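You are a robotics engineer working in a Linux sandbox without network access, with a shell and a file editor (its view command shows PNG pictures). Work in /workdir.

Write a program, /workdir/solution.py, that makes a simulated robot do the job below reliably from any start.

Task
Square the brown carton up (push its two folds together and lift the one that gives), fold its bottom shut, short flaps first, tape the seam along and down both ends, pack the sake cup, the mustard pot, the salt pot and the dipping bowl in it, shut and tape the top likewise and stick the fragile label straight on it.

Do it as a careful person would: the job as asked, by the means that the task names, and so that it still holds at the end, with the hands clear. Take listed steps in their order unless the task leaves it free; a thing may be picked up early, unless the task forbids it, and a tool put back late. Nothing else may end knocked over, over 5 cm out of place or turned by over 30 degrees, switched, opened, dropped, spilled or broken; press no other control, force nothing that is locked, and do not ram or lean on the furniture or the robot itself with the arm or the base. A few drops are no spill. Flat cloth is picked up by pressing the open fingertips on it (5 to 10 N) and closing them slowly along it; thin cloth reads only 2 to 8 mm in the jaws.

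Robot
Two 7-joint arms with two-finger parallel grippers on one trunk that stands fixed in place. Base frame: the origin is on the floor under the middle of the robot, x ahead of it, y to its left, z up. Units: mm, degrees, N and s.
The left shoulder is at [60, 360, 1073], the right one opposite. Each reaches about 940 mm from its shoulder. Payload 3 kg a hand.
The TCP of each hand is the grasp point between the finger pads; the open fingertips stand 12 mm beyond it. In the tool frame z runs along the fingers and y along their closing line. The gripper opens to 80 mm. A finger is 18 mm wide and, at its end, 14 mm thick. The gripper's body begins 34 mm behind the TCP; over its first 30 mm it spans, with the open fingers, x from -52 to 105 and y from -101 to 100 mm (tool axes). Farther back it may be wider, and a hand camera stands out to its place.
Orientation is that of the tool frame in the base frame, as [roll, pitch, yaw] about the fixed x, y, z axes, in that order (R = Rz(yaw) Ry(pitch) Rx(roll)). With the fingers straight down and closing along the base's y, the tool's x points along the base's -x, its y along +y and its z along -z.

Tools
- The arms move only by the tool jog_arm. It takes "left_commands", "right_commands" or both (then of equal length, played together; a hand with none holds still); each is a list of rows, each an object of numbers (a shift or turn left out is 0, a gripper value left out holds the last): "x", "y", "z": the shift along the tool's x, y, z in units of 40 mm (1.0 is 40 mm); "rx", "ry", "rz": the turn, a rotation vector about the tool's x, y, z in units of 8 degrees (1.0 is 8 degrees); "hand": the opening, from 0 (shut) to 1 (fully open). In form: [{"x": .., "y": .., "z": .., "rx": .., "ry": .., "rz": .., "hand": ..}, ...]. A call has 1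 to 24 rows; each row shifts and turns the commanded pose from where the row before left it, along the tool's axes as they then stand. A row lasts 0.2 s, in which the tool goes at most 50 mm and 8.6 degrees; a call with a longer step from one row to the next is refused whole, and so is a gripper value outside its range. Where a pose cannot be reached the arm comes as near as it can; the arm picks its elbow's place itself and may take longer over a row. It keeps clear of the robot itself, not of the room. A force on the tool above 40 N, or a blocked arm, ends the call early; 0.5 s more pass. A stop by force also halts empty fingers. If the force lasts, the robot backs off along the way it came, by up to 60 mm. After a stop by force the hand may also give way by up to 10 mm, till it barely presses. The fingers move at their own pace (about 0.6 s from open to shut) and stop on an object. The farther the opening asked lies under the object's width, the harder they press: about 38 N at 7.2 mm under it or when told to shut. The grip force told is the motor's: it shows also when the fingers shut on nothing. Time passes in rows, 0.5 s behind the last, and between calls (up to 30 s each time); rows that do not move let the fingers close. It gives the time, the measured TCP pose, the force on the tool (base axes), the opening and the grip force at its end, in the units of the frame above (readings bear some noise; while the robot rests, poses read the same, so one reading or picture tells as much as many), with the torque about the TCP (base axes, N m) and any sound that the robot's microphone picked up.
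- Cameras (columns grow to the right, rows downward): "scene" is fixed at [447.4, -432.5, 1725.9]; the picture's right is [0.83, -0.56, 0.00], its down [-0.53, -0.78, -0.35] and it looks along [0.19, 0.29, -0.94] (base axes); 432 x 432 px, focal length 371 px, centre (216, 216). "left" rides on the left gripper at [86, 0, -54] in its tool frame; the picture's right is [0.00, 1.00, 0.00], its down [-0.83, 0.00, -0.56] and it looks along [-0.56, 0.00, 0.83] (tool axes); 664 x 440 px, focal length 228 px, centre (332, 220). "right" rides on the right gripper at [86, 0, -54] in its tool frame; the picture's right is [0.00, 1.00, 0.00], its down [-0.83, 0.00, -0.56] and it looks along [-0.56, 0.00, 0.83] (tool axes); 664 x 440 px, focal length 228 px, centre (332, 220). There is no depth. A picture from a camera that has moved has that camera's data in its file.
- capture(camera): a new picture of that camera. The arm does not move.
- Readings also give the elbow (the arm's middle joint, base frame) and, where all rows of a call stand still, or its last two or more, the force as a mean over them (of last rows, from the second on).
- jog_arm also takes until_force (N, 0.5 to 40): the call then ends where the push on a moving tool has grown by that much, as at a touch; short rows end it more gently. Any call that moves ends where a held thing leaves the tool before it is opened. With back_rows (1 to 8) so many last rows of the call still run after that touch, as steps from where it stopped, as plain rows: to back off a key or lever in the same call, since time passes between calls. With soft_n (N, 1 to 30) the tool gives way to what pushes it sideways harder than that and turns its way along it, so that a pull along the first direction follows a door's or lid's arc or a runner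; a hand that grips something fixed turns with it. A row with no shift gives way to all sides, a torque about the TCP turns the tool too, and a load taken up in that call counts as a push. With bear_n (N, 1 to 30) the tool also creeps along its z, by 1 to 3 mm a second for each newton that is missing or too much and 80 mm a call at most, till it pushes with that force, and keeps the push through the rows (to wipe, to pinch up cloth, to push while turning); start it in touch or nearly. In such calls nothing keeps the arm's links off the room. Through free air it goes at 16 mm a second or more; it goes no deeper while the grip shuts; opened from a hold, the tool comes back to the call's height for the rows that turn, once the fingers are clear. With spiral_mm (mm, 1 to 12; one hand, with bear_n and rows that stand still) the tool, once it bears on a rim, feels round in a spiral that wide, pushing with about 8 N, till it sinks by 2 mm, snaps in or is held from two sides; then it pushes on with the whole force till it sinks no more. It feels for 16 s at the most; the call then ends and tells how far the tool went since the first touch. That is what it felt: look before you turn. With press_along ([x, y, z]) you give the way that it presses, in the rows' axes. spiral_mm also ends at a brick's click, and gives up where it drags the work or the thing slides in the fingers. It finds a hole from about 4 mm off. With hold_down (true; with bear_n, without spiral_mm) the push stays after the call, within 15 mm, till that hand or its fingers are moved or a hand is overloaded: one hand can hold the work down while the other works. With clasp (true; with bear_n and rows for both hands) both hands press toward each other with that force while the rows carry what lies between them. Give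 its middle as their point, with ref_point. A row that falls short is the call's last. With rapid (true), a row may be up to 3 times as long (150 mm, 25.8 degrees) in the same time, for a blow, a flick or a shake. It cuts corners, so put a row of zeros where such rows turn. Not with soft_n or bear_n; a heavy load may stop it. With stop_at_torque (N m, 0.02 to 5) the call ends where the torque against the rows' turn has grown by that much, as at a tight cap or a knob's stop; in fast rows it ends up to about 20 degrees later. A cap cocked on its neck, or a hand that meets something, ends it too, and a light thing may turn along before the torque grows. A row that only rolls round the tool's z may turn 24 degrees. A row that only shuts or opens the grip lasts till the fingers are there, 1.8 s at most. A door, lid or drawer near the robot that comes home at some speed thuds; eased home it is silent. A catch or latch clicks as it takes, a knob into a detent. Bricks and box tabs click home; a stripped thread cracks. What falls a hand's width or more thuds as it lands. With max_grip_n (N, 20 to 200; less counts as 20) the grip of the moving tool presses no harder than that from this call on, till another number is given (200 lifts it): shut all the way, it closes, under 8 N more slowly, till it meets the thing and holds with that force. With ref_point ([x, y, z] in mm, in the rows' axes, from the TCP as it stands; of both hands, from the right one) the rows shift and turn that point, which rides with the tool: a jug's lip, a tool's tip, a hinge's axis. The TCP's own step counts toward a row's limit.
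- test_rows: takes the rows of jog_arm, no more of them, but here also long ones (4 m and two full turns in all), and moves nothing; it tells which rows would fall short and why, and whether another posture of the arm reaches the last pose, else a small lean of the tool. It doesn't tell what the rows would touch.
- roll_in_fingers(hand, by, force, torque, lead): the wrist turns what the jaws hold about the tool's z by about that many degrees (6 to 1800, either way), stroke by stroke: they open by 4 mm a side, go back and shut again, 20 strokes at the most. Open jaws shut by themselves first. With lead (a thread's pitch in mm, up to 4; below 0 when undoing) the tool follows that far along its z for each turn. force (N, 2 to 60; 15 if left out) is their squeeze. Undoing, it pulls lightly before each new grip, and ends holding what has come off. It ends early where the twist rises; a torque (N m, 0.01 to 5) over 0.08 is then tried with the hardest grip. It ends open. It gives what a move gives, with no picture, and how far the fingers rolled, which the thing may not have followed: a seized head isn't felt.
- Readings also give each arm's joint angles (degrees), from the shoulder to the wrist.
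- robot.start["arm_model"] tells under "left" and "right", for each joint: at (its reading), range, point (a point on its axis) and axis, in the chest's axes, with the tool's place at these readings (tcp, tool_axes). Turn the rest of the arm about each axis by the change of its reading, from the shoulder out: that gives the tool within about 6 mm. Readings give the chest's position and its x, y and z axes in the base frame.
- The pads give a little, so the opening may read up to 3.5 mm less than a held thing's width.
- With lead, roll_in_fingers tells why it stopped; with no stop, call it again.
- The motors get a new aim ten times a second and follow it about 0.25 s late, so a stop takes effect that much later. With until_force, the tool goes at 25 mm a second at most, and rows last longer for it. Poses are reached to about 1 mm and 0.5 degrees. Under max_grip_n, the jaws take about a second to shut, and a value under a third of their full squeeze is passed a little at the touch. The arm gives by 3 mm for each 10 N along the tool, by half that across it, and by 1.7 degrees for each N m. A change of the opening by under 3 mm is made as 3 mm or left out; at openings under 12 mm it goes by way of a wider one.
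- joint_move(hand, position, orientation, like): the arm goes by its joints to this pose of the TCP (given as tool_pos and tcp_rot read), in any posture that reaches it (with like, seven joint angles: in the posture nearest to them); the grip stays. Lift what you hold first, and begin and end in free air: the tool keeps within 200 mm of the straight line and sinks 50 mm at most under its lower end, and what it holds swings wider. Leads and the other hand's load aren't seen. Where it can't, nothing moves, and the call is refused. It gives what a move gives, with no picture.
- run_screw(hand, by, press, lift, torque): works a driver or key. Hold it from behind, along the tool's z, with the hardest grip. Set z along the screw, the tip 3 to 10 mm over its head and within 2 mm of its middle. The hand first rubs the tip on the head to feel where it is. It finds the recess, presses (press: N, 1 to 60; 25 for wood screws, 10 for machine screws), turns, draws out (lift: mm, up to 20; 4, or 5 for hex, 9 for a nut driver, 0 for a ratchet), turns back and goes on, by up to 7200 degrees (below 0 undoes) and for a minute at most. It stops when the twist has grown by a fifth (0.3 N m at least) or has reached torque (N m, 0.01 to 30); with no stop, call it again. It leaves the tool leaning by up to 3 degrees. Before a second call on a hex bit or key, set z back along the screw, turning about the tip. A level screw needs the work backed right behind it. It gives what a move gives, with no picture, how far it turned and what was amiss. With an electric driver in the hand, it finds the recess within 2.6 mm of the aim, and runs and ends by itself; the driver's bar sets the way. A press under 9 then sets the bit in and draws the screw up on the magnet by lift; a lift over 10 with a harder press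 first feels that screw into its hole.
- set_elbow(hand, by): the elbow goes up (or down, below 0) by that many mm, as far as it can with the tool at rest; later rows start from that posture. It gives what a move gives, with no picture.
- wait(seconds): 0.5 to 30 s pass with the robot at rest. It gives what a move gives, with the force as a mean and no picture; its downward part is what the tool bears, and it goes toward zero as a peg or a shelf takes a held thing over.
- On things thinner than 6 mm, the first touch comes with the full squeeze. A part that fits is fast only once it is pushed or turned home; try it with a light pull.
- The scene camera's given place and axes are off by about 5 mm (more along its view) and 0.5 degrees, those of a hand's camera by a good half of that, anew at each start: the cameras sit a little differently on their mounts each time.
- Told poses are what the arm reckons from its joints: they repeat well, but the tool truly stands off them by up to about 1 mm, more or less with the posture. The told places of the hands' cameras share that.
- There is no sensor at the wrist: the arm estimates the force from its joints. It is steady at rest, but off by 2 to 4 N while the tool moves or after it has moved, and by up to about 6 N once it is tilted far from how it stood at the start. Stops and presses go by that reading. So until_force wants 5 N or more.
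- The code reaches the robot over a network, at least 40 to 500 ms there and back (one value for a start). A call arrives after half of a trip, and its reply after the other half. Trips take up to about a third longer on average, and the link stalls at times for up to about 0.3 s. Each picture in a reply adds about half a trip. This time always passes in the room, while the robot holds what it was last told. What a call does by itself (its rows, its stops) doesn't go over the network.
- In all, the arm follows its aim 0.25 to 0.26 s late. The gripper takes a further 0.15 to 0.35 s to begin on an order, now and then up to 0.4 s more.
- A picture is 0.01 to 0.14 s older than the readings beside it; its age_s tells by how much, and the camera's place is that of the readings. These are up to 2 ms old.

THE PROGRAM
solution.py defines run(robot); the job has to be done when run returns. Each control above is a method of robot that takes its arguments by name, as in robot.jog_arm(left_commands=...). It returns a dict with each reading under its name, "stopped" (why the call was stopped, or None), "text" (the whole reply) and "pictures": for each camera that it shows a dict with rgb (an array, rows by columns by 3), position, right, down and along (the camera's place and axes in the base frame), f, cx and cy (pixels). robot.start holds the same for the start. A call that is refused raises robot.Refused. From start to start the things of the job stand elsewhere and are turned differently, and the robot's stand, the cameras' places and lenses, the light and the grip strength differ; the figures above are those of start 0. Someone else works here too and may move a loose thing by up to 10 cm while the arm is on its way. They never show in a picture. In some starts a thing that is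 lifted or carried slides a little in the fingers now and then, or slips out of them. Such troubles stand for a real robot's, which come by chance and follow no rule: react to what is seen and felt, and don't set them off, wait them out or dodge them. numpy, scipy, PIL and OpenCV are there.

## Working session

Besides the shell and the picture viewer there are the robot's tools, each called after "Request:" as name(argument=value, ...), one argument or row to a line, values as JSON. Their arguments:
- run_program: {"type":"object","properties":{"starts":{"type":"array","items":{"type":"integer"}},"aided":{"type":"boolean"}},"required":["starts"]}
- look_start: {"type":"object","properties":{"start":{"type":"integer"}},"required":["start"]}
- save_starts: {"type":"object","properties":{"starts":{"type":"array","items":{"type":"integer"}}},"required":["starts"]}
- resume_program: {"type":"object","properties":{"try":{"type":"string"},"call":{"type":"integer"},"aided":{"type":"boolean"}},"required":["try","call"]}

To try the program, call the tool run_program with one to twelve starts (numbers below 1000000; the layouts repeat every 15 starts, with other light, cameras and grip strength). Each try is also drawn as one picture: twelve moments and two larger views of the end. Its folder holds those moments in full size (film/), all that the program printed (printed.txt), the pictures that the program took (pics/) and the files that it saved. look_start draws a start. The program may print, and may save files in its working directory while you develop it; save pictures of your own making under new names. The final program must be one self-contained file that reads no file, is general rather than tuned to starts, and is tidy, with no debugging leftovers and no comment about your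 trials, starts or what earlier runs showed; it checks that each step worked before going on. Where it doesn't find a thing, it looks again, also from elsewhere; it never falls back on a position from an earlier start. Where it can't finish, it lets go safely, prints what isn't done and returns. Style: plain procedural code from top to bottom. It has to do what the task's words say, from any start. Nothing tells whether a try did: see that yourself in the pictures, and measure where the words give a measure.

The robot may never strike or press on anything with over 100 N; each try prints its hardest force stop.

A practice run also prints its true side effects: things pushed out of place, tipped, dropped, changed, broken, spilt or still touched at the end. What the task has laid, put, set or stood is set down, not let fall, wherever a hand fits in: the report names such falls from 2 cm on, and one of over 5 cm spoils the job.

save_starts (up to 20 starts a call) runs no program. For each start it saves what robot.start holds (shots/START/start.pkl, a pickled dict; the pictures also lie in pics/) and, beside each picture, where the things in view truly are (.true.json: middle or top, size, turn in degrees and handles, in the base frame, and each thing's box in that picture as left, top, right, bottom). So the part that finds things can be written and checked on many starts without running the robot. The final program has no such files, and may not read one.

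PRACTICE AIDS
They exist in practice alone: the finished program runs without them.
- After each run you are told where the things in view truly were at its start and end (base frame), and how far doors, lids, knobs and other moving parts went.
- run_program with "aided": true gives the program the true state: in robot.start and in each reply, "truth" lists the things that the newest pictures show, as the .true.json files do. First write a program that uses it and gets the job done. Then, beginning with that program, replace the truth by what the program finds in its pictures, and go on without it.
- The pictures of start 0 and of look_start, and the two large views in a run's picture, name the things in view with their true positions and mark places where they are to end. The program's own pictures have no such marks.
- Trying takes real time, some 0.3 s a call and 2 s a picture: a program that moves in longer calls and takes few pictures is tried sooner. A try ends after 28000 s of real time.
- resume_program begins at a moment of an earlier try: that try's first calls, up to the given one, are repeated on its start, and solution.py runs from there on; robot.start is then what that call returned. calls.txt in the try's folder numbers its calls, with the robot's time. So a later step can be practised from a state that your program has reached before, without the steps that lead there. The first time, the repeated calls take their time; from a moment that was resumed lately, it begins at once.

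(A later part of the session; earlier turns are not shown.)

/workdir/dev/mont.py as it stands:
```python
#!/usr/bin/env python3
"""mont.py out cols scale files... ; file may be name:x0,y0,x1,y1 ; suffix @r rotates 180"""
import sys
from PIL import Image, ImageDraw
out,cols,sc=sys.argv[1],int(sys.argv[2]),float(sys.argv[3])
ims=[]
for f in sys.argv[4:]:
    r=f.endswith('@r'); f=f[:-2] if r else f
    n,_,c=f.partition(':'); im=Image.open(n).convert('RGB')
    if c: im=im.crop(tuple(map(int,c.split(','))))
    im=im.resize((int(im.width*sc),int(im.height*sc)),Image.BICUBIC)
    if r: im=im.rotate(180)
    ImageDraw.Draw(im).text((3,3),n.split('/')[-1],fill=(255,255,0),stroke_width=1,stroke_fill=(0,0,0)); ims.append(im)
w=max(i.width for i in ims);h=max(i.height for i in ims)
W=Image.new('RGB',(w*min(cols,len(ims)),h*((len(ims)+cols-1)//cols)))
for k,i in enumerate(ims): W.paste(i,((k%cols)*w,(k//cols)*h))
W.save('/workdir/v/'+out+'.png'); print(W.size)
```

Request:
run_program(
  starts=[60,62,64,65,66,67,69,71,72,73,74,82],
  aided=true,
)

```text
start 60: the program ran to its end; ended at 1102 s after 388 calls; force stops 0; side effects: none; picture: runs/088_start60/film.png
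truly, at the start (base frame, mm): brown carton middle [759.0, -274.0, 742.0], turned -83.0 degrees; sake cup middle [710.0, 59.0, 760.0], turned 129.0 degrees; brown carton inside top [715.0, -280.0, 818.0], turned -83.0 degrees; mustard pot middle [655.0, 155.0, 761.0], turned -132.0 degrees; salt pot middle [787.0, -99.0, 759.0], turned -110.0 degrees; dipping bowl middle [639.0, -90.0, 757.0], turned -165.0 degrees; fragile label middle [831.0, 96.0, 815.0], turned -88.0 degrees; label feeder middle [857.0, 97.0, 777.0], turned -88.0 degrees; brown carton left bottom flap middle [671.0, -255.0, 748.0], turned to 0.0 degrees (shut 90.0, open 0.0); brown carton front bottom flap middle [671.0, -285.0, 742.0], turned to 0.0 degrees (shut 90.0, open 0.0); brown carton back bottom flap middle [689.0, -434.0, 751.0], turned to 0.0 degrees (shut 90.0, open 0.0); brown carton right bottom flap middle [697.0, -463.0, 744.0], turned to -0.0 degrees (shut 90.0, open 0.0); brown carton left wall middle [755.0, -244.0, 748.0], turned to 2.0 degrees (shut 90.0, open 0.0)
truly, at the end (base frame, mm): brown carton middle [650.0, -248.0, 792.0], turned 160.0 degrees; fragile label middle [831.0, 96.0, 815.0], turned -88.0 degrees; label feeder middle [857.0, 97.0, 777.0], turned -88.0 degrees; brown carton back wall middle [697.0, -101.0, 792.0], turned to 92.5 degrees (shut 90.0, open 0.0); brown carton back top flap middle [684.0, -137.0, 843.0], turned to 90.3 degrees (shut 90.0, open 0.0); brown carton right top flap middle [610.0, -149.0, 839.0], turned to 90.0 degrees (shut 90.0, open 0.0); brown carton left top flap middle [737.0, -200.0, 839.0], turned to 90.0 degrees (shut 90.0, open 0.0); brown carton right wall middle [573.0, -137.0, 792.0], turned to 87.5 degrees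 (shut 90.0, open 0.0); brown carton front top flap middle [663.0, -212.0, 843.0], turned to 90.2 degrees (shut 90.0, open 0.0); brown carton left wall middle [774.0, -211.0, 792.0], turned to 87.5 degrees (shut 90.0, open 0.0)
truly, parts that move: brown carton left bottom flap turns from 90 (shut) to 0 (open) degrees: 0 at the start, 0 to 145.2 on the way, 89.7 at the end; brown carton front bottom flap turns from 90 (shut) to 0 (open) degrees: 0 at the start, -0.1 to 90.3 on the way, 90 at the end; brown carton back bottom flap turns from 90 (shut) to 0 (open) degrees: 0 at the start, -0.5 to 90.3 on the way, 90 at the end; brown carton right bottom flap turns from 90 (shut) to 0 (open) degrees: -0 at the start, -0 to 148.2 on the way, 89.7 at the end; brown carton left wall turns from 90 (shut) to 0 (open) degrees: 2 at the start, 2 to 134.3 on the way, 87.5 at the end; brown carton back wall turns from 90 (shut) to 0 (open) degrees: 178 at the start, 45.7 to 178 on the way, 92.5 at the end; brown carton back top flap turns from 90 (shut) to 0 (open) degrees: 0 at the start, -87.7 to 90.3 on the way, 90.3 at the end; brown carton left top flap turns from 90 (shut) to 0 (open) degrees: 0 at the start, -59.7 to 125.8 on the way, 90 at the end
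FAILED in stick_label 385 RuntimeError("the label can't be seen on its feeder")

start 62: the program ran to its end; ended at 1117 s after 411 calls; force stops 0; side effects: none; picture: runs/088_start62/film.png
truly, at the start (base frame, mm): brown carton middle [712.0, -91.0, 742.0], turned -84.0 degrees; sake cup middle [866.0, 35.0, 760.0], turned 104.0 degrees; brown carton inside top [668.0, -95.0, 818.0], turned -84.0 degrees; mustard pot middle [576.0, 194.0, 761.0], turned -72.0 degrees; salt pot middle [733.0, 301.0, 759.0], turned 41.0 degrees; dipping bowl middle [766.0, 90.0, 757.0], turned -19.0 degrees; fragile label middle [887.0, 215.0, 815.0], turned -108.0 degrees; brown carton back bottom flap middle [641.0, -249.0, 751.0], turned to 0.0 degrees (shut 90.0, open 0.0); brown carton back wall middle [729.0, -240.0, 751.0], turned to 178.0 degrees (shut 90.0, open 0.0); brown carton front bottom flap middle [624.0, -100.0, 742.0], turned to 0.0 degrees (shut 90.0, open 0.0); brown carton left bottom flap middle [625.0, -70.0, 748.0], turned to 0.0 degrees (shut 90.0, open 0.0); red tape gun middle [755.0, -463.0, 769.0], turned 10.0 degrees; brown carton back top flap middle [817.0, -230.0, 751.0], turned to 0.0 degrees (shut 90.0, open 0.0); brown carton left wall middle [709.0, -61.0, 748.0], turned to 2.0 degrees (shut 90.0, open 0.0); label feeder middle [912.0, 207.0, 777.0], turned -108.0 degrees; brown carton front top flap middle [801.0, -81.0, 742.0], turned to 0.0 degrees (shut 90.0, open 0.0)
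truly, at the end (base frame, mm): brown carton middle [653.0, -250.0, 792.0], turned 159.0 degrees; fragile label middle [688.0, -141.0, 845.0], turned -111.0 degrees; red tape gun middle [753.0, -461.0, 769.0], turned 10.0 degrees; brown carton right top flap middle [614.0, -152.0, 839.0], turned to 89.9 degrees (shut 90.0, open 0.0); brown carton front top flap middle [666.0, -214.0, 843.0], turned to 90.2 degrees (shut 90.0, open 0.0); brown carton back top flap middle [690.0, -140.0, 843.0], turned to 90.2 degrees (shut 90.0, open 0.0); brown carton left top flap middle [742.0, -202.0, 839.0], turned to 89.9 degrees (shut 90.0, open 0.0); brown carton right wall middle [578.0, -139.0, 792.0], turned to 88.4 degrees (shut 90.0, open 0.0); brown carton left wall middle [778.0, -215.0, 792.0], turned to 88.4 degrees (shut 90.0, open 0.0); brown carton back wall middle [703.0, -105.0, 792.0], turned to 91.6 degrees (shut 90.0, open 0.0)
truly, parts that move: brown carton back bottom flap turns from 90 (shut) to 0 (open) degrees: 0 at the start, -0.1 to 90.3 on the way, 90 at the end; brown carton back wall turns from 90 (shut) to 0 (open) degrees: 178 at the start, 45.4 to 178 on the way, 91.6 at the end; brown carton front bottom flap turns from 90 (shut) to 0 (open) degrees: 0 at the start, -0.1 to 90.4 on the way, 90 at the end; brown carton left bottom flap turns from 90 (shut) to 0 (open) degrees: 0 at the start, 0 to 142.4 on the way, 89.7 at the end; brown carton back top flap turns from 90 (shut) to 0 (open) degrees: 0 at the start, -88.1 to 90.3 on the way, 90.2 at the end; brown carton left wall turns from 90 (shut) to 0 (open) degrees: 2 at the start, 2 to 134.6 on the way, 88.4 at the end; brown carton front top flap turns from 90 (shut) to 0 (open) degrees: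 0 at the start, -89 to 90.5 on the way, 90.2 at the end; brown carton left top flap turns from 90 (shut) to 0 (open) degrees: 0 at the start, -61.1 to 124.1 on the way, 89.9 at the end
OK to return_gun 411

start 64: the program ran to its end; ended at 1285 s after 451 calls; force stops 0; side effects: none; picture: runs/088_start64/film.png
truly, at the start (base frame, mm): brown carton middle [740.0, 25.0, 742.0], turned -90.0 degrees; sake cup middle [583.0, 235.0, 760.0], turned -5.0 degrees; brown carton inside top [695.0, 25.0, 818.0], turned -90.0 degrees; mustard pot middle [771.0, 281.0, 761.0], turned 44.0 degrees; salt pot middle [793.0, 163.0, 759.0], turned -165.0 degrees; dipping bowl middle [798.0, 399.0, 757.0], turned 105.0 degrees; fragile label middle [860.0, 280.0, 815.0], turned -90.0 degrees; brown carton back bottom flap middle [651.0, -125.0, 751.0], turned to 0.0 degrees (shut 90.0, open 0.0); brown carton front bottom flap middle [651.0, 25.0, 742.0], turned to 0.0 degrees (shut 90.0, open 0.0); brown carton right bottom flap middle [655.0, -155.0, 744.0], turned to -0.0 degrees (shut 90.0, open 0.0); brown carton left bottom flap middle [655.0, 55.0, 748.0], turned to 0.0 degrees (shut 90.0, open 0.0); brown carton back wall middle [740.0, -125.0, 751.0], turned to 178.0 degrees (shut 90.0, open 0.0); brown carton left wall middle [740.0, 55.0, 748.0], turned to 2.0 degrees (shut 90.0, open 0.0); brown carton back top flap middle [829.0, -125.0, 751.0], turned to 0.0 degrees (shut 90.0, open 0.0)
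truly, at the end (base frame, mm): brown carton middle [647.0, -250.0, 792.0], turned 160.0 degrees; fragile label middle [677.0, -139.0, 845.0], turned -110.0 degrees; red tape gun middle [773.0, -391.0, 769.0], turned 10.0 degrees; brown carton front top flap middle [661.0, -214.0, 843.0], turned to 90.2 degrees (shut 90.0, open 0.0); brown carton left top flap middle [735.0, -202.0, 839.0], turned to 89.9 degrees (shut 90.0, open 0.0); brown carton left wall middle [771.0, -214.0, 792.0], turned to 87.6 degrees (shut 90.0, open 0.0); brown carton right top flap middle [607.0, -151.0, 839.0], turned to 89.9 degrees (shut 90.0, open 0.0); brown carton back top flap middle [682.0, -139.0, 843.0], turned to 90.2 degrees (shut 90.0, open 0.0); brown carton right wall middle [571.0, -139.0, 792.0], turned to 87.6 degrees (shut 90.0, open 0.0); brown carton back wall middle [695.0, -104.0, 792.0], turned to 92.4 degrees (shut 90.0, open 0.0)
truly, parts that move: brown carton back bottom flap turns from 90 (shut) to 0 (open) degrees: 0 at the start, -0.2 to 90.3 on the way, 90 at the end; brown carton front bottom flap turns from 90 (shut) to 0 (open) degrees: 0 at the start, -0.3 to 90.3 on the way, 90 at the end; brown carton right bottom flap turns from 90 (shut) to 0 (open) degrees: -0 at the start, -0 to 148.1 on the way, 89.7 at the end; brown carton left bottom flap turns from 90 (shut) to 0 (open) degrees: 0 at the start, 0 to 147.5 on the way, 89.7 at the end; brown carton back wall turns from 90 (shut) to 0 (open) degrees: 178 at the start, 45.3 to 178 on the way, 92.4 at the end; brown carton left wall turns from 90 (shut) to 0 (open) degrees: 2 at the start, 2 to 134.7 on the way, 87.6 at the end; brown carton back top flap turns from 90 (shut) to 0 (open) degrees: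 0 at the start, -87.7 to 90.3 on the way, 90.2 at the end; brown carton left top flap turns from 90 (shut) to 0 (open) degrees: 0 at the start, -60.2 to 126.1 on the way, 89.9 at the end
OK to return_gun 451

start 65: the program ran to its end; ended at 1174 s after 464 calls; force stops 0; side effects: none; picture: runs/088_start65/film.png
truly, at the start (base frame, mm): brown carton middle [692.0, -90.0, 742.0], turned -97.0 degrees; sake cup middle [624.0, 100.0, 760.0], turned -112.0 degrees; brown carton inside top [648.0, -84.0, 818.0], turned -97.0 degrees; mustard pot middle [709.0, 166.0, 761.0], turned 99.0 degrees; salt pot middle [779.0, 75.0, 759.0], turned -42.0 degrees; dipping bowl middle [614.0, 308.0, 757.0], turned 28.0 degrees; fragile label middle [894.0, 219.0, 815.0], turned -106.0 degrees; brown carton back bottom flap middle [586.0, -228.0, 751.0], turned to 0.0 degrees (shut 90.0, open 0.0); brown carton front bottom flap middle [604.0, -79.0, 742.0], turned to 0.0 degrees (shut 90.0, open 0.0); brown carton back wall middle [674.0, -239.0, 751.0], turned to 178.0 degrees (shut 90.0, open 0.0); brown carton left bottom flap middle [611.0, -50.0, 748.0], turned to 0.0 degrees (shut 90.0, open 0.0); brown carton left wall middle [696.0, -60.0, 748.0], turned to 2.0 degrees (shut 90.0, open 0.0); brown carton back top flap middle [763.0, -249.0, 751.0], turned to 0.0 degrees (shut 90.0, open 0.0); brown carton front top flap middle [780.0, -100.0, 742.0], turned to 0.0 degrees (shut 90.0, open 0.0); brown carton left top flap middle [780.0, -70.0, 748.0], turned to 0.0 degrees (shut 90.0, open 0.0)
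truly, at the end (base frame, mm): brown carton middle [651.0, -251.0, 792.0], turned 160.0 degrees; fragile label middle [694.0, -147.0, 845.0], turned -111.0 degrees; red tape gun middle [770.0, -446.0, 769.0], turned 19.0 degrees; brown carton front top flap middle [665.0, -215.0, 843.0], turned to 90.2 degrees (shut 90.0, open 0.0); brown carton right top flap middle [611.0, -153.0, 839.0], turned to 89.9 degrees (shut 90.0, open 0.0); brown carton left top flap middle [739.0, -203.0, 839.0], turned to 89.9 degrees (shut 90.0, open 0.0); brown carton back top flap middle [686.0, -141.0, 843.0], turned to 90.2 degrees (shut 90.0, open 0.0); brown carton left wall middle [775.0, -215.0, 792.0], turned to 87.6 degrees (shut 90.0, open 0.0); brown carton right wall middle [575.0, -141.0, 792.0], turned to 87.6 degrees (shut 90.0, open 0.0); brown carton back wall middle [699.0, -105.0, 792.0], turned to 92.4 degrees (shut 90.0, open 0.0)
truly, parts that move: brown carton back bottom flap turns from 90 (shut) to 0 (open) degrees: 0 at the start, -0.2 to 90.3 on the way, 90 at the end; brown carton front bottom flap turns from 90 (shut) to 0 (open) degrees: 0 at the start, -0.6 to 90.3 on the way, 90 at the end; brown carton back wall turns from 90 (shut) to 0 (open) degrees: 178 at the start, 45.7 to 178 on the way, 92.4 at the end; brown carton left bottom flap turns from 90 (shut) to 0 (open) degrees: 0 at the start, 0 to 145.6 on the way, 89.7 at the end; brown carton left wall turns from 90 (shut) to 0 (open) degrees: 2 at the start, 2 to 134.3 on the way, 87.6 at the end; brown carton back top flap turns from 90 (shut) to 0 (open) degrees: 0 at the start, -88.1 to 90.3 on the way, 90.2 at the end; brown carton front top flap turns from 90 (shut) to 0 (open) degrees: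 0 at the start, -87.6 to 90.5 on the way, 90.2 at the end; brown carton left top flap turns from 90 (shut) to 0 (open) degrees: 0 at the start, -59.1 to 126.9 on the way, 89.9 at the end
OK to return_gun 464

start 66: the program ran to its end; ended at 1141 s after 447 calls; force stops 0; side effects: none; picture: runs/088_start66/film.png
truly, at the start (base frame, mm): brown carton middle [712.0, -159.0, 742.0], turned -99.0 degrees; sake cup middle [798.0, 165.0, 760.0], turned 172.0 degrees; brown carton inside top [668.0, -152.0, 818.0], turned -99.0 degrees; mustard pot middle [887.0, -34.0, 761.0], turned -3.0 degrees; salt pot middle [788.0, 3.0, 759.0], turned 97.0 degrees; dipping bowl middle [788.0, 239.0, 757.0], turned 85.0 degrees; fragile label middle [897.0, 153.0, 815.0], turned -107.0 degrees; brown carton back bottom flap middle [600.0, -293.0, 751.0], turned to 0.0 degrees (shut 90.0, open 0.0); brown carton front bottom flap middle [624.0, -145.0, 742.0], turned to 0.0 degrees (shut 90.0, open 0.0); brown carton back wall middle [687.0, -307.0, 751.0], turned to 178.0 degrees (shut 90.0, open 0.0); brown carton left bottom flap middle [633.0, -116.0, 748.0], turned to 0.0 degrees (shut 90.0, open 0.0); brown carton left wall middle [716.0, -130.0, 748.0], turned to 2.0 degrees (shut 90.0, open 0.0); brown carton back top flap middle [775.0, -322.0, 751.0], turned to 0.0 degrees (shut 90.0, open 0.0); brown carton front top flap middle [799.0, -174.0, 742.0], turned to 0.0 degrees (shut 90.0, open 0.0); brown carton left top flap middle [800.0, -143.0, 748.0], turned to 0.0 degrees (shut 90.0, open 0.0); label feeder middle [922.0, 145.0, 777.0], turned -107.0 degrees
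truly, at the end (base frame, mm): brown carton middle [653.0, -252.0, 792.0], turned 160.0 degrees; fragile label middle [680.0, -142.0, 845.0], turned -110.0 degrees; red tape gun middle [791.0, -496.0, 769.0], turned -2.0 degrees; brown carton right top flap middle [612.0, -154.0, 839.0], turned to 89.9 degrees (shut 90.0, open 0.0); brown carton back top flap middle [687.0, -142.0, 843.0], turned to 90.2 degrees (shut 90.0, open 0.0); brown carton right wall middle [576.0, -142.0, 792.0], turned to 87.5 degrees (shut 90.0, open 0.0); brown carton front top flap middle [666.0, -216.0, 843.0], turned to 90.2 degrees (shut 90.0, open 0.0); brown carton left top flap middle [740.0, -204.0, 839.0], turned to 89.9 degrees (shut 90.0, open 0.0); brown carton back wall middle [700.0, -106.0, 792.0], turned to 92.5 degrees (shut 90.0, open 0.0); brown carton left wall middle [777.0, -216.0, 792.0], turned to 87.5 degrees (shut 90.0, open 0.0); brown carton front bottom flap middle [666.0, -216.0, 742.0], turned to 90.0 degrees (shut 90.0, open 0.0)
truly, parts that move: brown carton back bottom flap turns from 90 (shut) to 0 (open) degrees: 0 at the start, -0.6 to 90.3 on the way, 90 at the end; brown carton front bottom flap turns from 90 (shut) to 0 (open) degrees: 0 at the start, 0 to 90.3 on the way, 90 at the end; brown carton back wall turns from 90 (shut) to 0 (open) degrees: 178 at the start, 45.3 to 178 on the way, 92.5 at the end; brown carton left bottom flap turns from 90 (shut) to 0 (open) degrees: 0 at the start, 0 to 145.7 on the way, 89.7 at the end; brown carton left wall turns from 90 (shut) to 0 (open) degrees: 2 at the start, 2 to 134.7 on the way, 87.5 at the end; brown carton back top flap turns from 90 (shut) to 0 (open) degrees: 0 at the start, -88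 to 90.3 on the way, 90.2 at the end; brown carton front top flap turns from 90 (shut) to 0 (open) degrees: 0 at the start, -89.1 to 90.3 on the way, 90.2 at the end; brown carton left top flap turns from 90 (shut) to 0 (open) degrees: 0 at the start, -59 to 127.8 on the way, 89.9 at the end
OK to return_gun 447

start 67: the program ran to its end; ended at 1232 s after 428 calls; force stops 0; side effects: none; picture: runs/088_start67/film.png
truly, at the start (base frame, mm): brown carton middle [704.0, -294.0, 742.0], turned -67.0 degrees; sake cup middle [678.0, -4.0, 760.0], turned 106.0 degrees; brown carton inside top [663.0, -311.0, 818.0], turned -67.0 degrees; mustard pot middle [596.0, 170.0, 761.0], turned -150.0 degrees; salt pot middle [910.0, -175.0, 759.0], turned -180.0 degrees; dipping bowl middle [777.0, 128.0, 757.0], turned -15.0 degrees; fragile label middle [865.0, 55.0, 815.0], turned -95.0 degrees; brown carton left bottom flap middle [614.0, -299.0, 748.0], turned to 0.0 degrees (shut 90.0, open 0.0); brown carton front bottom flap middle [622.0, -329.0, 742.0], turned to 0.0 degrees (shut 90.0, open 0.0); brown carton left wall middle [692.0, -267.0, 748.0], turned to 2.0 degrees (shut 90.0, open 0.0); brown carton back bottom flap middle [680.0, -467.0, 751.0], turned to 0.0 degrees (shut 90.0, open 0.0); brown carton left top flap middle [771.0, -234.0, 748.0], turned to 0.0 degrees (shut 90.0, open 0.0); brown carton front top flap middle [786.0, -260.0, 742.0], turned to 0.0 degrees (shut 90.0, open 0.0); brown carton back wall middle [762.0, -433.0, 751.0], turned to 178.0 degrees (shut 90.0, open 0.0)
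truly, at the end (base frame, mm): brown carton middle [649.0, -252.0, 792.0], turned 159.0 degrees; fragile label middle [686.0, -145.0, 845.0], turned -112.0 degrees; red tape gun middle [736.0, -656.0, 769.0], turned 8.0 degrees; brown carton right top flap middle [613.0, -155.0, 839.0], turned to 89.9 degrees (shut 90.0, open 0.0); brown carton back top flap middle [690.0, -144.0, 843.0], turned to 90.2 degrees (shut 90.0, open 0.0); brown carton right wall middle [577.0, -141.0, 792.0], turned to 89.7 degrees (shut 90.0, open 0.0); brown carton front top flap middle [663.0, -216.0, 843.0], turned to 90.1 degrees (shut 90.0, open 0.0); brown carton back wall middle [704.0, -109.0, 792.0], turned to 90.3 degrees (shut 90.0, open 0.0); brown carton left top flap middle [740.0, -205.0, 839.0], turned to 89.9 degrees (shut 90.0, open 0.0); brown carton front bottom flap middle [663.0, -216.0, 742.0], turned to 90.0 degrees (shut 90.0, open 0.0); brown carton left wall middle [776.0, -219.0, 792.0], turned to 89.7 degrees (shut 90.0, open 0.0); label feeder middle [891.0, 53.0, 777.0], turned -95.0 degrees
truly, parts that move: brown carton left bottom flap turns from 90 (shut) to 0 (open) degrees: 0 at the start, 0 to 146.8 on the way, 89.7 at the end; brown carton front bottom flap turns from 90 (shut) to 0 (open) degrees: 0 at the start, -0.2 to 90.3 on the way, 90 at the end; brown carton left wall turns from 90 (shut) to 0 (open) degrees: 2 at the start, 2 to 134.4 on the way, 89.7 at the end; brown carton back bottom flap turns from 90 (shut) to 0 (open) degrees: 0 at the start, -0.7 to 90.3 on the way, 90 at the end; brown carton left top flap turns from 90 (shut) to 0 (open) degrees: 0 at the start, -59.1 to 125.4 on the way, 89.9 at the end; brown carton front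 top flap turns from 90 (shut) to 0 (open) degrees: 0 at the start, -88.2 to 90.7 on the way, 90.1 at the end; brown carton back wall turns from 90 (shut) to 0 (open) degrees: 178 at the start, 45.6 to 178 on the way, 90.3 at the end; brown carton back top flap turns from 90 (shut) to 0 (open) degrees: 0 at the start, -88.2 to 90.3 on the way, 90.2 at the end
OK to return_gun 428

start 69: the program ran to its end; ended at 1200 s after 427 calls; force stops 0; side effects: none; picture: runs/088_start69/film.png
truly, at the start (base frame, mm): brown carton middle [746.0, -152.0, 742.0], turned -90.0 degrees; sake cup middle [662.0, 43.0, 760.0], turned 145.0 degrees; brown carton inside top [701.0, -152.0, 818.0], turned -90.0 degrees; mustard pot middle [629.0, 248.0, 761.0], turned -92.0 degrees; salt pot middle [759.0, 186.0, 759.0], turned -168.0 degrees; dipping bowl middle [790.0, 51.0, 757.0], turned -19.0 degrees; fragile label middle [888.0, 140.0, 815.0], turned -81.0 degrees; brown carton back bottom flap middle [658.0, -303.0, 751.0], turned to 0.0 degrees (shut 90.0, open 0.0); brown carton back wall middle [747.0, -302.0, 751.0], turned to 178.0 degrees (shut 90.0, open 0.0); brown carton front bottom flap middle [657.0, -153.0, 742.0], turned to 0.0 degrees (shut 90.0, open 0.0); brown carton left bottom flap middle [661.0, -123.0, 748.0], turned to 0.0 degrees (shut 90.0, open 0.0); brown carton left wall middle [746.0, -122.0, 748.0], turned to 2.0 degrees (shut 90.0, open 0.0); brown carton back top flap middle [836.0, -301.0, 751.0], turned to 0.0 degrees (shut 90.0, open 0.0); brown carton front top flap middle [835.0, -151.0, 742.0], turned to 0.0 degrees (shut 90.0, open 0.0); brown carton left top flap middle [831.0, -121.0, 748.0], turned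 to 0.0 degrees (shut 90.0, open 0.0)
truly, at the end (base frame, mm): brown carton middle [653.0, -250.0, 792.0], turned 159.0 degrees; fragile label middle [686.0, -143.0, 845.0], turned -111.0 degrees; red tape gun middle [789.0, -552.0, 769.0], turned 23.0 degrees; brown carton right top flap middle [613.0, -152.0, 839.0], turned to 89.9 degrees (shut 90.0, open 0.0); brown carton back top flap middle [688.0, -140.0, 843.0], turned to 90.2 degrees (shut 90.0, open 0.0); brown carton right wall middle [577.0, -140.0, 792.0], turned to 87.6 degrees (shut 90.0, open 0.0); brown carton front top flap middle [666.0, -215.0, 843.0], turned to 90.2 degrees (shut 90.0, open 0.0); brown carton back wall middle [701.0, -105.0, 792.0], turned to 92.4 degrees (shut 90.0, open 0.0); brown carton left top flap middle [741.0, -203.0, 839.0], turned to 89.9 degrees (shut 90.0, open 0.0); brown carton left wall middle [777.0, -215.0, 792.0], turned to 87.6 degrees (shut 90.0, open 0.0)
truly, parts that move: brown carton back bottom flap turns from 90 (shut) to 0 (open) degrees: 0 at the start, -1.6 to 90.3 on the way, 90 at the end; brown carton back wall turns from 90 (shut) to 0 (open) degrees: 178 at the start, 45.3 to 178 on the way, 92.4 at the end; brown carton front bottom flap turns from 90 (shut) to 0 (open) degrees: 0 at the start, -0.2 to 90.3 on the way, 90 at the end; brown carton left bottom flap turns from 90 (shut) to 0 (open) degrees: 0 at the start, 0 to 145.7 on the way, 89.7 at the end; brown carton left wall turns from 90 (shut) to 0 (open) degrees: 2 at the start, 2 to 134.7 on the way, 87.6 at the end; brown carton back top flap turns from 90 (shut) to 0 (open) degrees: 0 at the start, -88.5 to 90.3 on the way, 90.2 at the end; brown carton front top flap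 turns from 90 (shut) to 0 (open) degrees: 0 at the start, -88.2 to 90.5 on the way, 90.2 at the end; brown carton left top flap turns from 90 (shut) to 0 (open) degrees: 0 at the start, -58.3 to 127 on the way, 89.9 at the end
OK to return_gun 427

start 71: the program ran to its end; ended at 1167 s after 418 calls; force stops 0; side effects: none; picture: runs/088_start71/film.png
truly, at the start (base frame, mm): brown carton middle [687.0, -265.0, 742.0], turned -99.0 degrees; sake cup middle [650.0, 71.0, 760.0], turned 91.0 degrees; brown carton inside top [643.0, -258.0, 818.0], turned -99.0 degrees; mustard pot middle [824.0, -88.0, 761.0], turned 101.0 degrees; salt pot middle [781.0, -2.0, 759.0], turned -56.0 degrees; dipping bowl middle [711.0, 185.0, 757.0], turned 124.0 degrees; fragile label middle [899.0, 46.0, 815.0], turned -91.0 degrees; brown carton back bottom flap middle [575.0, -399.0, 751.0], turned to 0.0 degrees (shut 90.0, open 0.0); brown carton front bottom flap middle [599.0, -251.0, 742.0], turned to 0.0 degrees (shut 90.0, open 0.0); brown carton left bottom flap middle [608.0, -222.0, 748.0], turned to 0.0 degrees (shut 90.0, open 0.0); brown carton back wall middle [663.0, -413.0, 751.0], turned to 178.0 degrees (shut 90.0, open 0.0); brown carton left wall middle [692.0, -235.0, 748.0], turned to 2.0 degrees (shut 90.0, open 0.0); label feeder middle [925.0, 46.0, 777.0], turned -91.0 degrees
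truly, at the end (base frame, mm): brown carton middle [655.0, -251.0, 792.0], turned 160.0 degrees; fragile label middle [695.0, -146.0, 845.0], turned -110.0 degrees; red tape gun middle [752.0, -633.0, 769.0], turned 31.0 degrees; brown carton right top flap middle [614.0, -153.0, 839.0], turned to 89.9 degrees (shut 90.0, open 0.0); brown carton back top flap middle [689.0, -141.0, 843.0], turned to 90.2 degrees (shut 90.0, open 0.0); brown carton right wall middle [578.0, -141.0, 792.0], turned to 87.8 degrees (shut 90.0, open 0.0); brown carton front top flap middle [668.0, -215.0, 843.0], turned to 90.2 degrees (shut 90.0, open 0.0); brown carton back wall middle [702.0, -105.0, 792.0], turned to 92.2 degrees (shut 90.0, open 0.0); brown carton left top flap middle [742.0, -203.0, 839.0], turned to 89.9 degrees (shut 90.0, open 0.0); brown carton left wall middle [779.0, -215.0, 792.0], turned to 87.8 degrees (shut 90.0, open 0.0); brown carton front bottom flap middle [668.0, -215.0, 742.0], turned to 90.0 degrees (shut 90.0, open 0.0)
truly, parts that move: brown carton back bottom flap turns from 90 (shut) to 0 (open) degrees: 0 at the start, 0 to 90.3 on the way, 90 at the end; brown carton front bottom flap turns from 90 (shut) to 0 (open) degrees: 0 at the start, -0.2 to 90.3 on the way, 90 at the end; brown carton left bottom flap turns from 90 (shut) to 0 (open) degrees: 0 at the start, 0 to 145.4 on the way, 89.7 at the end; brown carton back wall turns from 90 (shut) to 0 (open) degrees: 178 at the start, 45.4 to 178 on the way, 92.2 at the end; brown carton left wall turns from 90 (shut) to 0 (open) degrees: 2 at the start, 2 to 134.6 on the way, 87.8 at the end; brown carton back top flap turns from 90 (shut) to 0 (open) degrees: 0 at the start, -88.1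 to 90.3 on the way, 90.2 at the end; brown carton front top flap turns from 90 (shut) to 0 (open) degrees: 0 at the start, -87.6 to 90.3 on the way, 90.2 at the end; brown carton left top flap turns from 90 (shut) to 0 (open) degrees: 0 at the start, -59.9 to 125.3 on the way, 89.9 at the end
OK to return_gun 418

start 72: the program ran to its end; ended at 1174 s after 454 calls; force stops 0; side effects: none; picture: runs/088_start72/film.png
truly, at the start (base frame, mm): brown carton middle [736.0, -35.0, 742.0], turned -82.0 degrees; sake cup middle [728.0, 129.0, 760.0], turned 131.0 degrees; brown carton inside top [692.0, -41.0, 818.0], turned -82.0 degrees; mustard pot middle [748.0, 405.0, 761.0], turned -166.0 degrees; salt pot middle [661.0, 399.0, 759.0], turned -73.0 degrees; dipping bowl middle [656.0, 264.0, 757.0], turned 8.0 degrees; fragile label middle [873.0, 322.0, 815.0], turned -120.0 degrees; brown carton back bottom flap middle [668.0, -196.0, 751.0], turned to 0.0 degrees (shut 90.0, open 0.0); brown carton front bottom flap middle [648.0, -47.0, 742.0], turned to 0.0 degrees (shut 90.0, open 0.0); brown carton left bottom flap middle [648.0, -17.0, 748.0], turned to 0.0 degrees (shut 90.0, open 0.0); brown carton back wall middle [756.0, -184.0, 751.0], turned to 178.0 degrees (shut 90.0, open 0.0); brown carton left wall middle [732.0, -5.0, 748.0], turned to 2.0 degrees (shut 90.0, open 0.0)
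truly, at the end (base frame, mm): brown carton middle [653.0, -251.0, 792.0], turned 160.0 degrees; fragile label middle [692.0, -146.0, 845.0], turned -110.0 degrees; red tape gun middle [784.0, -421.0, 769.0], turned -10.0 degrees; brown carton front top flap middle [666.0, -215.0, 843.0], turned to 90.2 degrees (shut 90.0, open 0.0); brown carton left top flap middle [741.0, -203.0, 839.0], turned to 89.9 degrees (shut 90.0, open 0.0); brown carton right top flap middle [613.0, -153.0, 839.0], turned to 89.9 degrees (shut 90.0, open 0.0); brown carton left wall middle [777.0, -214.0, 792.0], turned to 87.5 degrees (shut 90.0, open 0.0); brown carton back top flap middle [687.0, -140.0, 843.0], turned to 90.2 degrees (shut 90.0, open 0.0); brown carton right wall middle [576.0, -141.0, 792.0], turned to 87.5 degrees (shut 90.0, open 0.0); brown carton back wall middle [700.0, -105.0, 792.0], turned to 92.5 degrees (shut 90.0, open 0.0)
truly, parts that move: brown carton back bottom flap turns from 90 (shut) to 0 (open) degrees: 0 at the start, -0.6 to 90.3 on the way, 90 at the end; brown carton front bottom flap turns from 90 (shut) to 0 (open) degrees: 0 at the start, -0.1 to 90.3 on the way, 90 at the end; brown carton left bottom flap turns from 90 (shut) to 0 (open) degrees: 0 at the start, 0 to 145.4 on the way, 89.7 at the end; brown carton back wall turns from 90 (shut) to 0 (open) degrees: 178 at the start, 45.5 to 178 on the way, 92.5 at the end; brown carton left wall turns from 90 (shut) to 0 (open) degrees: 2 at the start, 2 to 134.5 on the way, 87.5 at the end; brown carton left top flap turns from 90 (shut) to 0 (open) degrees: 0 at the start, -59.8 to 126.5 on the way, 89.9 at the end; brown carton back top flap turns from 90 (shut) to 0 (open) degrees: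 0 at the start, -88.2 to 90.3 on the way, 90.2 at the end; brown carton front top flap turns from 90 (shut) to 0 (open) degrees: 0 at the start, -88.4 to 90.5 on the way, 90.2 at the end
OK to return_gun 454

start 73: the program ran to its end; ended at 1093 s after 416 calls; force stops 0; side effects: none; picture: runs/088_start73/film.png
truly, at the start (base frame, mm): brown carton middle [731.0, -73.0, 742.0], turned -93.0 degrees; sake cup middle [625.0, 235.0, 760.0], turned 134.0 degrees; brown carton inside top [686.0, -71.0, 818.0], turned -93.0 degrees; mustard pot middle [718.0, 243.0, 761.0], turned -49.0 degrees; salt pot middle [894.0, 91.0, 759.0], turned -24.0 degrees; dipping bowl middle [649.0, 121.0, 757.0], turned 172.0 degrees; fragile label middle [862.0, 282.0, 815.0], turned -81.0 degrees; brown carton back bottom flap middle [634.0, -218.0, 751.0], turned to 0.0 degrees (shut 90.0, open 0.0); brown carton front bottom flap middle [642.0, -68.0, 742.0], turned to 0.0 degrees (shut 90.0, open 0.0); brown carton left bottom flap middle [648.0, -39.0, 748.0], turned to 0.0 degrees (shut 90.0, open 0.0); brown carton back wall middle [723.0, -223.0, 751.0], turned to 178.0 degrees (shut 90.0, open 0.0); brown carton left wall middle [733.0, -43.0, 748.0], turned to 2.0 degrees (shut 90.0, open 0.0); brown carton back top flap middle [811.0, -228.0, 751.0], turned to 0.0 degrees (shut 90.0, open 0.0); brown carton front top flap middle [820.0, -78.0, 742.0], turned to 0.0 degrees (shut 90.0, open 0.0); brown carton left top flap middle [817.0, -48.0, 748.0], turned to 0.0 degrees (shut 90.0, open 0.0)
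truly, at the end (base frame, mm): brown carton middle [650.0, -248.0, 792.0], turned 159.0 degrees; fragile label middle [685.0, -142.0, 845.0], turned -111.0 degrees; red tape gun middle [820.0, -465.0, 769.0], turned 1.0 degrees; brown carton right top flap middle [611.0, -150.0, 839.0], turned to 89.9 degrees (shut 90.0, open 0.0); brown carton back top flap middle [687.0, -139.0, 843.0], turned to 90.2 degrees (shut 90.0, open 0.0); brown carton left top flap middle [739.0, -201.0, 839.0], turned to 89.9 degrees (shut 90.0, open 0.0); brown carton front top flap middle [663.0, -213.0, 843.0], turned to 90.2 degrees (shut 90.0, open 0.0); brown carton left wall middle [775.0, -214.0, 792.0], turned to 88.4 degrees (shut 90.0, open 0.0); brown carton right wall middle [575.0, -138.0, 792.0], turned to 88.4 degrees (shut 90.0, open 0.0); brown carton back wall middle [701.0, -103.0, 792.0], turned to 91.6 degrees (shut 90.0, open 0.0); scrap crock middle [1170.0, -450.0, 824.0], turned -90.0 degrees
truly, parts that move: brown carton back bottom flap turns from 90 (shut) to 0 (open) degrees: 0 at the start, -0.8 to 90.3 on the way, 90 at the end; brown carton front bottom flap turns from 90 (shut) to 0 (open) degrees: 0 at the start, -0.3 to 90.3 on the way, 90 at the end; brown carton left bottom flap turns from 90 (shut) to 0 (open) degrees: 0 at the start, 0 to 146 on the way, 89.7 at the end; brown carton back wall turns from 90 (shut) to 0 (open) degrees: 178 at the start, 45.3 to 178 on the way, 91.6 at the end; brown carton left wall turns from 90 (shut) to 0 (open) degrees: 2 at the start, 2 to 134.7 on the way, 88.4 at the end; brown carton back top flap turns from 90 (shut) to 0 (open) degrees: 0 at the start, -88.1 to 90.3 on the way, 90.2 at the end; brown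 carton front top flap turns from 90 (shut) to 0 (open) degrees: 0 at the start, -89.2 to 90.6 on the way, 90.2 at the end; brown carton left top flap turns from 90 (shut) to 0 (open) degrees: 0 at the start, -59.5 to 125.6 on the way, 89.9 at the end
OK to return_gun 416

start 74: the program ran to its end; ended at 1318 s after 506 calls; force stops 0; side effects: none; picture: runs/088_start74/film.png
truly, at the start (base frame, mm): brown carton middle [762.0, -235.0, 742.0], turned -84.0 degrees; sake cup middle [676.0, -17.0, 760.0], turned 65.0 degrees; brown carton inside top [718.0, -240.0, 818.0], turned -84.0 degrees; mustard pot middle [789.0, -9.0, 761.0], turned 163.0 degrees; salt pot middle [754.0, 163.0, 759.0], turned -166.0 degrees; dipping bowl middle [722.0, 70.0, 757.0], turned 177.0 degrees; fragile label middle [892.0, 91.0, 815.0], turned -109.0 degrees; brown carton back bottom flap middle [691.0, -394.0, 751.0], turned to 0.0 degrees (shut 90.0, open 0.0); brown carton front bottom flap middle [674.0, -245.0, 742.0], turned to 0.0 degrees (shut 90.0, open 0.0); brown carton left bottom flap middle [674.0, -215.0, 748.0], turned to 0.0 degrees (shut 90.0, open 0.0); brown carton back wall middle [779.0, -384.0, 751.0], turned to 178.0 degrees (shut 90.0, open 0.0); brown carton left wall middle [759.0, -205.0, 748.0], turned to 2.0 degrees (shut 90.0, open 0.0)
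truly, at the end (base frame, mm): brown carton middle [648.0, -251.0, 792.0], turned 159.0 degrees; fragile label middle [687.0, -144.0, 845.0], turned -110.0 degrees; red tape gun middle [903.0, -602.0, 769.0], turned -16.0 degrees; brown carton right top flap middle [609.0, -153.0, 839.0], turned to 89.9 degrees (shut 90.0, open 0.0); brown carton back top flap middle [684.0, -141.0, 843.0], turned to 90.2 degrees (shut 90.0, open 0.0); brown carton right wall middle [573.0, -141.0, 792.0], turned to 87.7 degrees (shut 90.0, open 0.0); brown carton front top flap middle [662.0, -216.0, 843.0], turned to 90.2 degrees (shut 90.0, open 0.0); brown carton back wall middle [697.0, -106.0, 792.0], turned to 92.3 degrees (shut 90.0, open 0.0); brown carton left top flap middle [736.0, -204.0, 839.0], turned to 89.9 degrees (shut 90.0, open 0.0); brown carton left wall middle [773.0, -216.0, 792.0], turned to 87.7 degrees (shut 90.0, open 0.0); carton leaflet middle [1057.0, -265.0, 873.0], turned -90.0 degrees
truly, parts that move: brown carton back bottom flap turns from 90 (shut) to 0 (open) degrees: 0 at the start, -0.9 to 90.3 on the way, 90 at the end; brown carton front bottom flap turns from 90 (shut) to 0 (open) degrees: 0 at the start, 0 to 90.3 on the way, 90 at the end; brown carton left bottom flap turns from 90 (shut) to 0 (open) degrees: 0 at the start, 0 to 145.1 on the way, 89.7 at the end; brown carton back wall turns from 90 (shut) to 0 (open) degrees: 178 at the start, 45.6 to 178 on the way, 92.3 at the end; brown carton left wall turns from 90 (shut) to 0 (open) degrees: 2 at the start, 2 to 134.4 on the way, 87.7 at the end; brown carton back top flap turns from 90 (shut) to 0 (open) degrees: 0 at the start, -87.4 to 90.3 on the way, 90.2 at the end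; brown carton front top flap turns from 90 (shut) to 0 (open) degrees: 0 at the start, -89.2 to 90.5 on the way, 90.2 at the end; brown carton left top flap turns from 90 (shut) to 0 (open) degrees: 0 at the start, -60.8 to 127 on the way, 89.9 at the end
OK to return_gun 506

start 82: the program ran to its end; ended at 1112 s after 423 calls; force stops 0; side effects: none; picture: runs/088_start82/film.png
truly, at the start (base frame, mm): brown carton middle [704.0, -294.0, 742.0], turned -67.0 degrees; sake cup middle [678.0, -4.0, 760.0], turned 106.0 degrees; brown carton inside top [663.0, -311.0, 818.0], turned -67.0 degrees; mustard pot middle [596.0, 170.0, 761.0], turned -150.0 degrees; salt pot middle [910.0, -175.0, 759.0], turned -180.0 degrees; dipping bowl middle [777.0, 128.0, 757.0], turned -15.0 degrees; fragile label middle [865.0, 55.0, 815.0], turned -95.0 degrees; brown carton left bottom flap middle [614.0, -299.0, 748.0], turned to 0.0 degrees (shut 90.0, open 0.0); brown carton front bottom flap middle [622.0, -329.0, 742.0], turned to 0.0 degrees (shut 90.0, open 0.0); brown carton back bottom flap middle [680.0, -467.0, 751.0], turned to 0.0 degrees (shut 90.0, open 0.0); brown carton left wall middle [692.0, -267.0, 748.0], turned to 2.0 degrees (shut 90.0, open 0.0)
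truly, at the end (base frame, mm): brown carton middle [654.0, -252.0, 792.0], turned 160.0 degrees; fragile label middle [688.0, -144.0, 845.0], turned -110.0 degrees; red tape gun middle [735.0, -658.0, 769.0], turned 9.0 degrees; brown carton right top flap middle [613.0, -153.0, 839.0], turned to 89.9 degrees (shut 90.0, open 0.0); brown carton back top flap middle [688.0, -141.0, 843.0], turned to 90.2 degrees (shut 90.0, open 0.0); brown carton right wall middle [577.0, -142.0, 792.0], turned to 87.5 degrees (shut 90.0, open 0.0); brown carton front top flap middle [667.0, -216.0, 843.0], turned to 90.2 degrees (shut 90.0, open 0.0); brown carton back wall middle [701.0, -106.0, 792.0], turned to 92.5 degrees (shut 90.0, open 0.0); brown carton left top flap middle [741.0, -204.0, 839.0], turned to 89.9 degrees (shut 90.0, open 0.0); brown carton left wall middle [778.0, -216.0, 792.0], turned to 87.5 degrees (shut 90.0, open 0.0); label feeder middle [891.0, 53.0, 777.0], turned -95.0 degrees
truly, parts that move: brown carton left bottom flap turns from 90 (shut) to 0 (open) degrees: 0 at the start, 0 to 144.8 on the way, 89.7 at the end; brown carton front bottom flap turns from 90 (shut) to 0 (open) degrees: 0 at the start, -0.1 to 90.3 on the way, 90 at the end; brown carton back bottom flap turns from 90 (shut) to 0 (open) degrees: 0 at the start, -0.3 to 90.3 on the way, 90 at the end; brown carton left wall turns from 90 (shut) to 0 (open) degrees: 2 at the start, 2 to 134.4 on the way, 87.5 at the end; brown carton back wall turns from 90 (shut) to 0 (open) degrees: 178 at the start, 45.6 to 178 on the way, 92.5 at the end; brown carton left top flap turns from 90 (shut) to 0 (open) degrees: 0 at the start, -59.9 to 127.2 on the way, 89.9 at the end; brown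 carton front top flap turns from 90 (shut) to 0 (open) degrees: 0 at the start, -89.2 to 90.5 on the way, 90.2 at the end; brown carton back top flap turns from 90 (shut) to 0 (open) degrees: 0 at the start, -88.6 to 90.3 on the way, 90.2 at the end
OK to return_gun 423
```

```bash
cd /workdir/dev; grep -A12 "== stick_label" ../runs/088_start60/log.txt | sed -E 's/ C\[[^ ]*//; s/ [a-z]{2}=-?[0-9]+//g' | cut -c1-150; grep "find_label" ../runs/088_start60/log.txt | head -2; A=../runs/088_start60/pics; F=$(ls $A/*_left.png | tail -3 | head -2); python mont.py a 2 1 $F
```

```text
== stick_label 380
381 stand_aside:3 R[1,0,1]w80 
382 look_from:1 L[0,2,1]w80 
383 look_from:2 cap left
   find_label [] -> None
384 look_from:1 L[0,2,0]w80 
385 look_from:2 cap left
   find_label [] -> None
run:1787 stick_label:1628 peel_label:1589 locate_label:1580
386 run:14 cap left
387 run:14 cap right
388 run:14 cap scene
   find_label [] -> [830.5  95.8   1.7]
   find_label [] -> None
(1328, 440)
```

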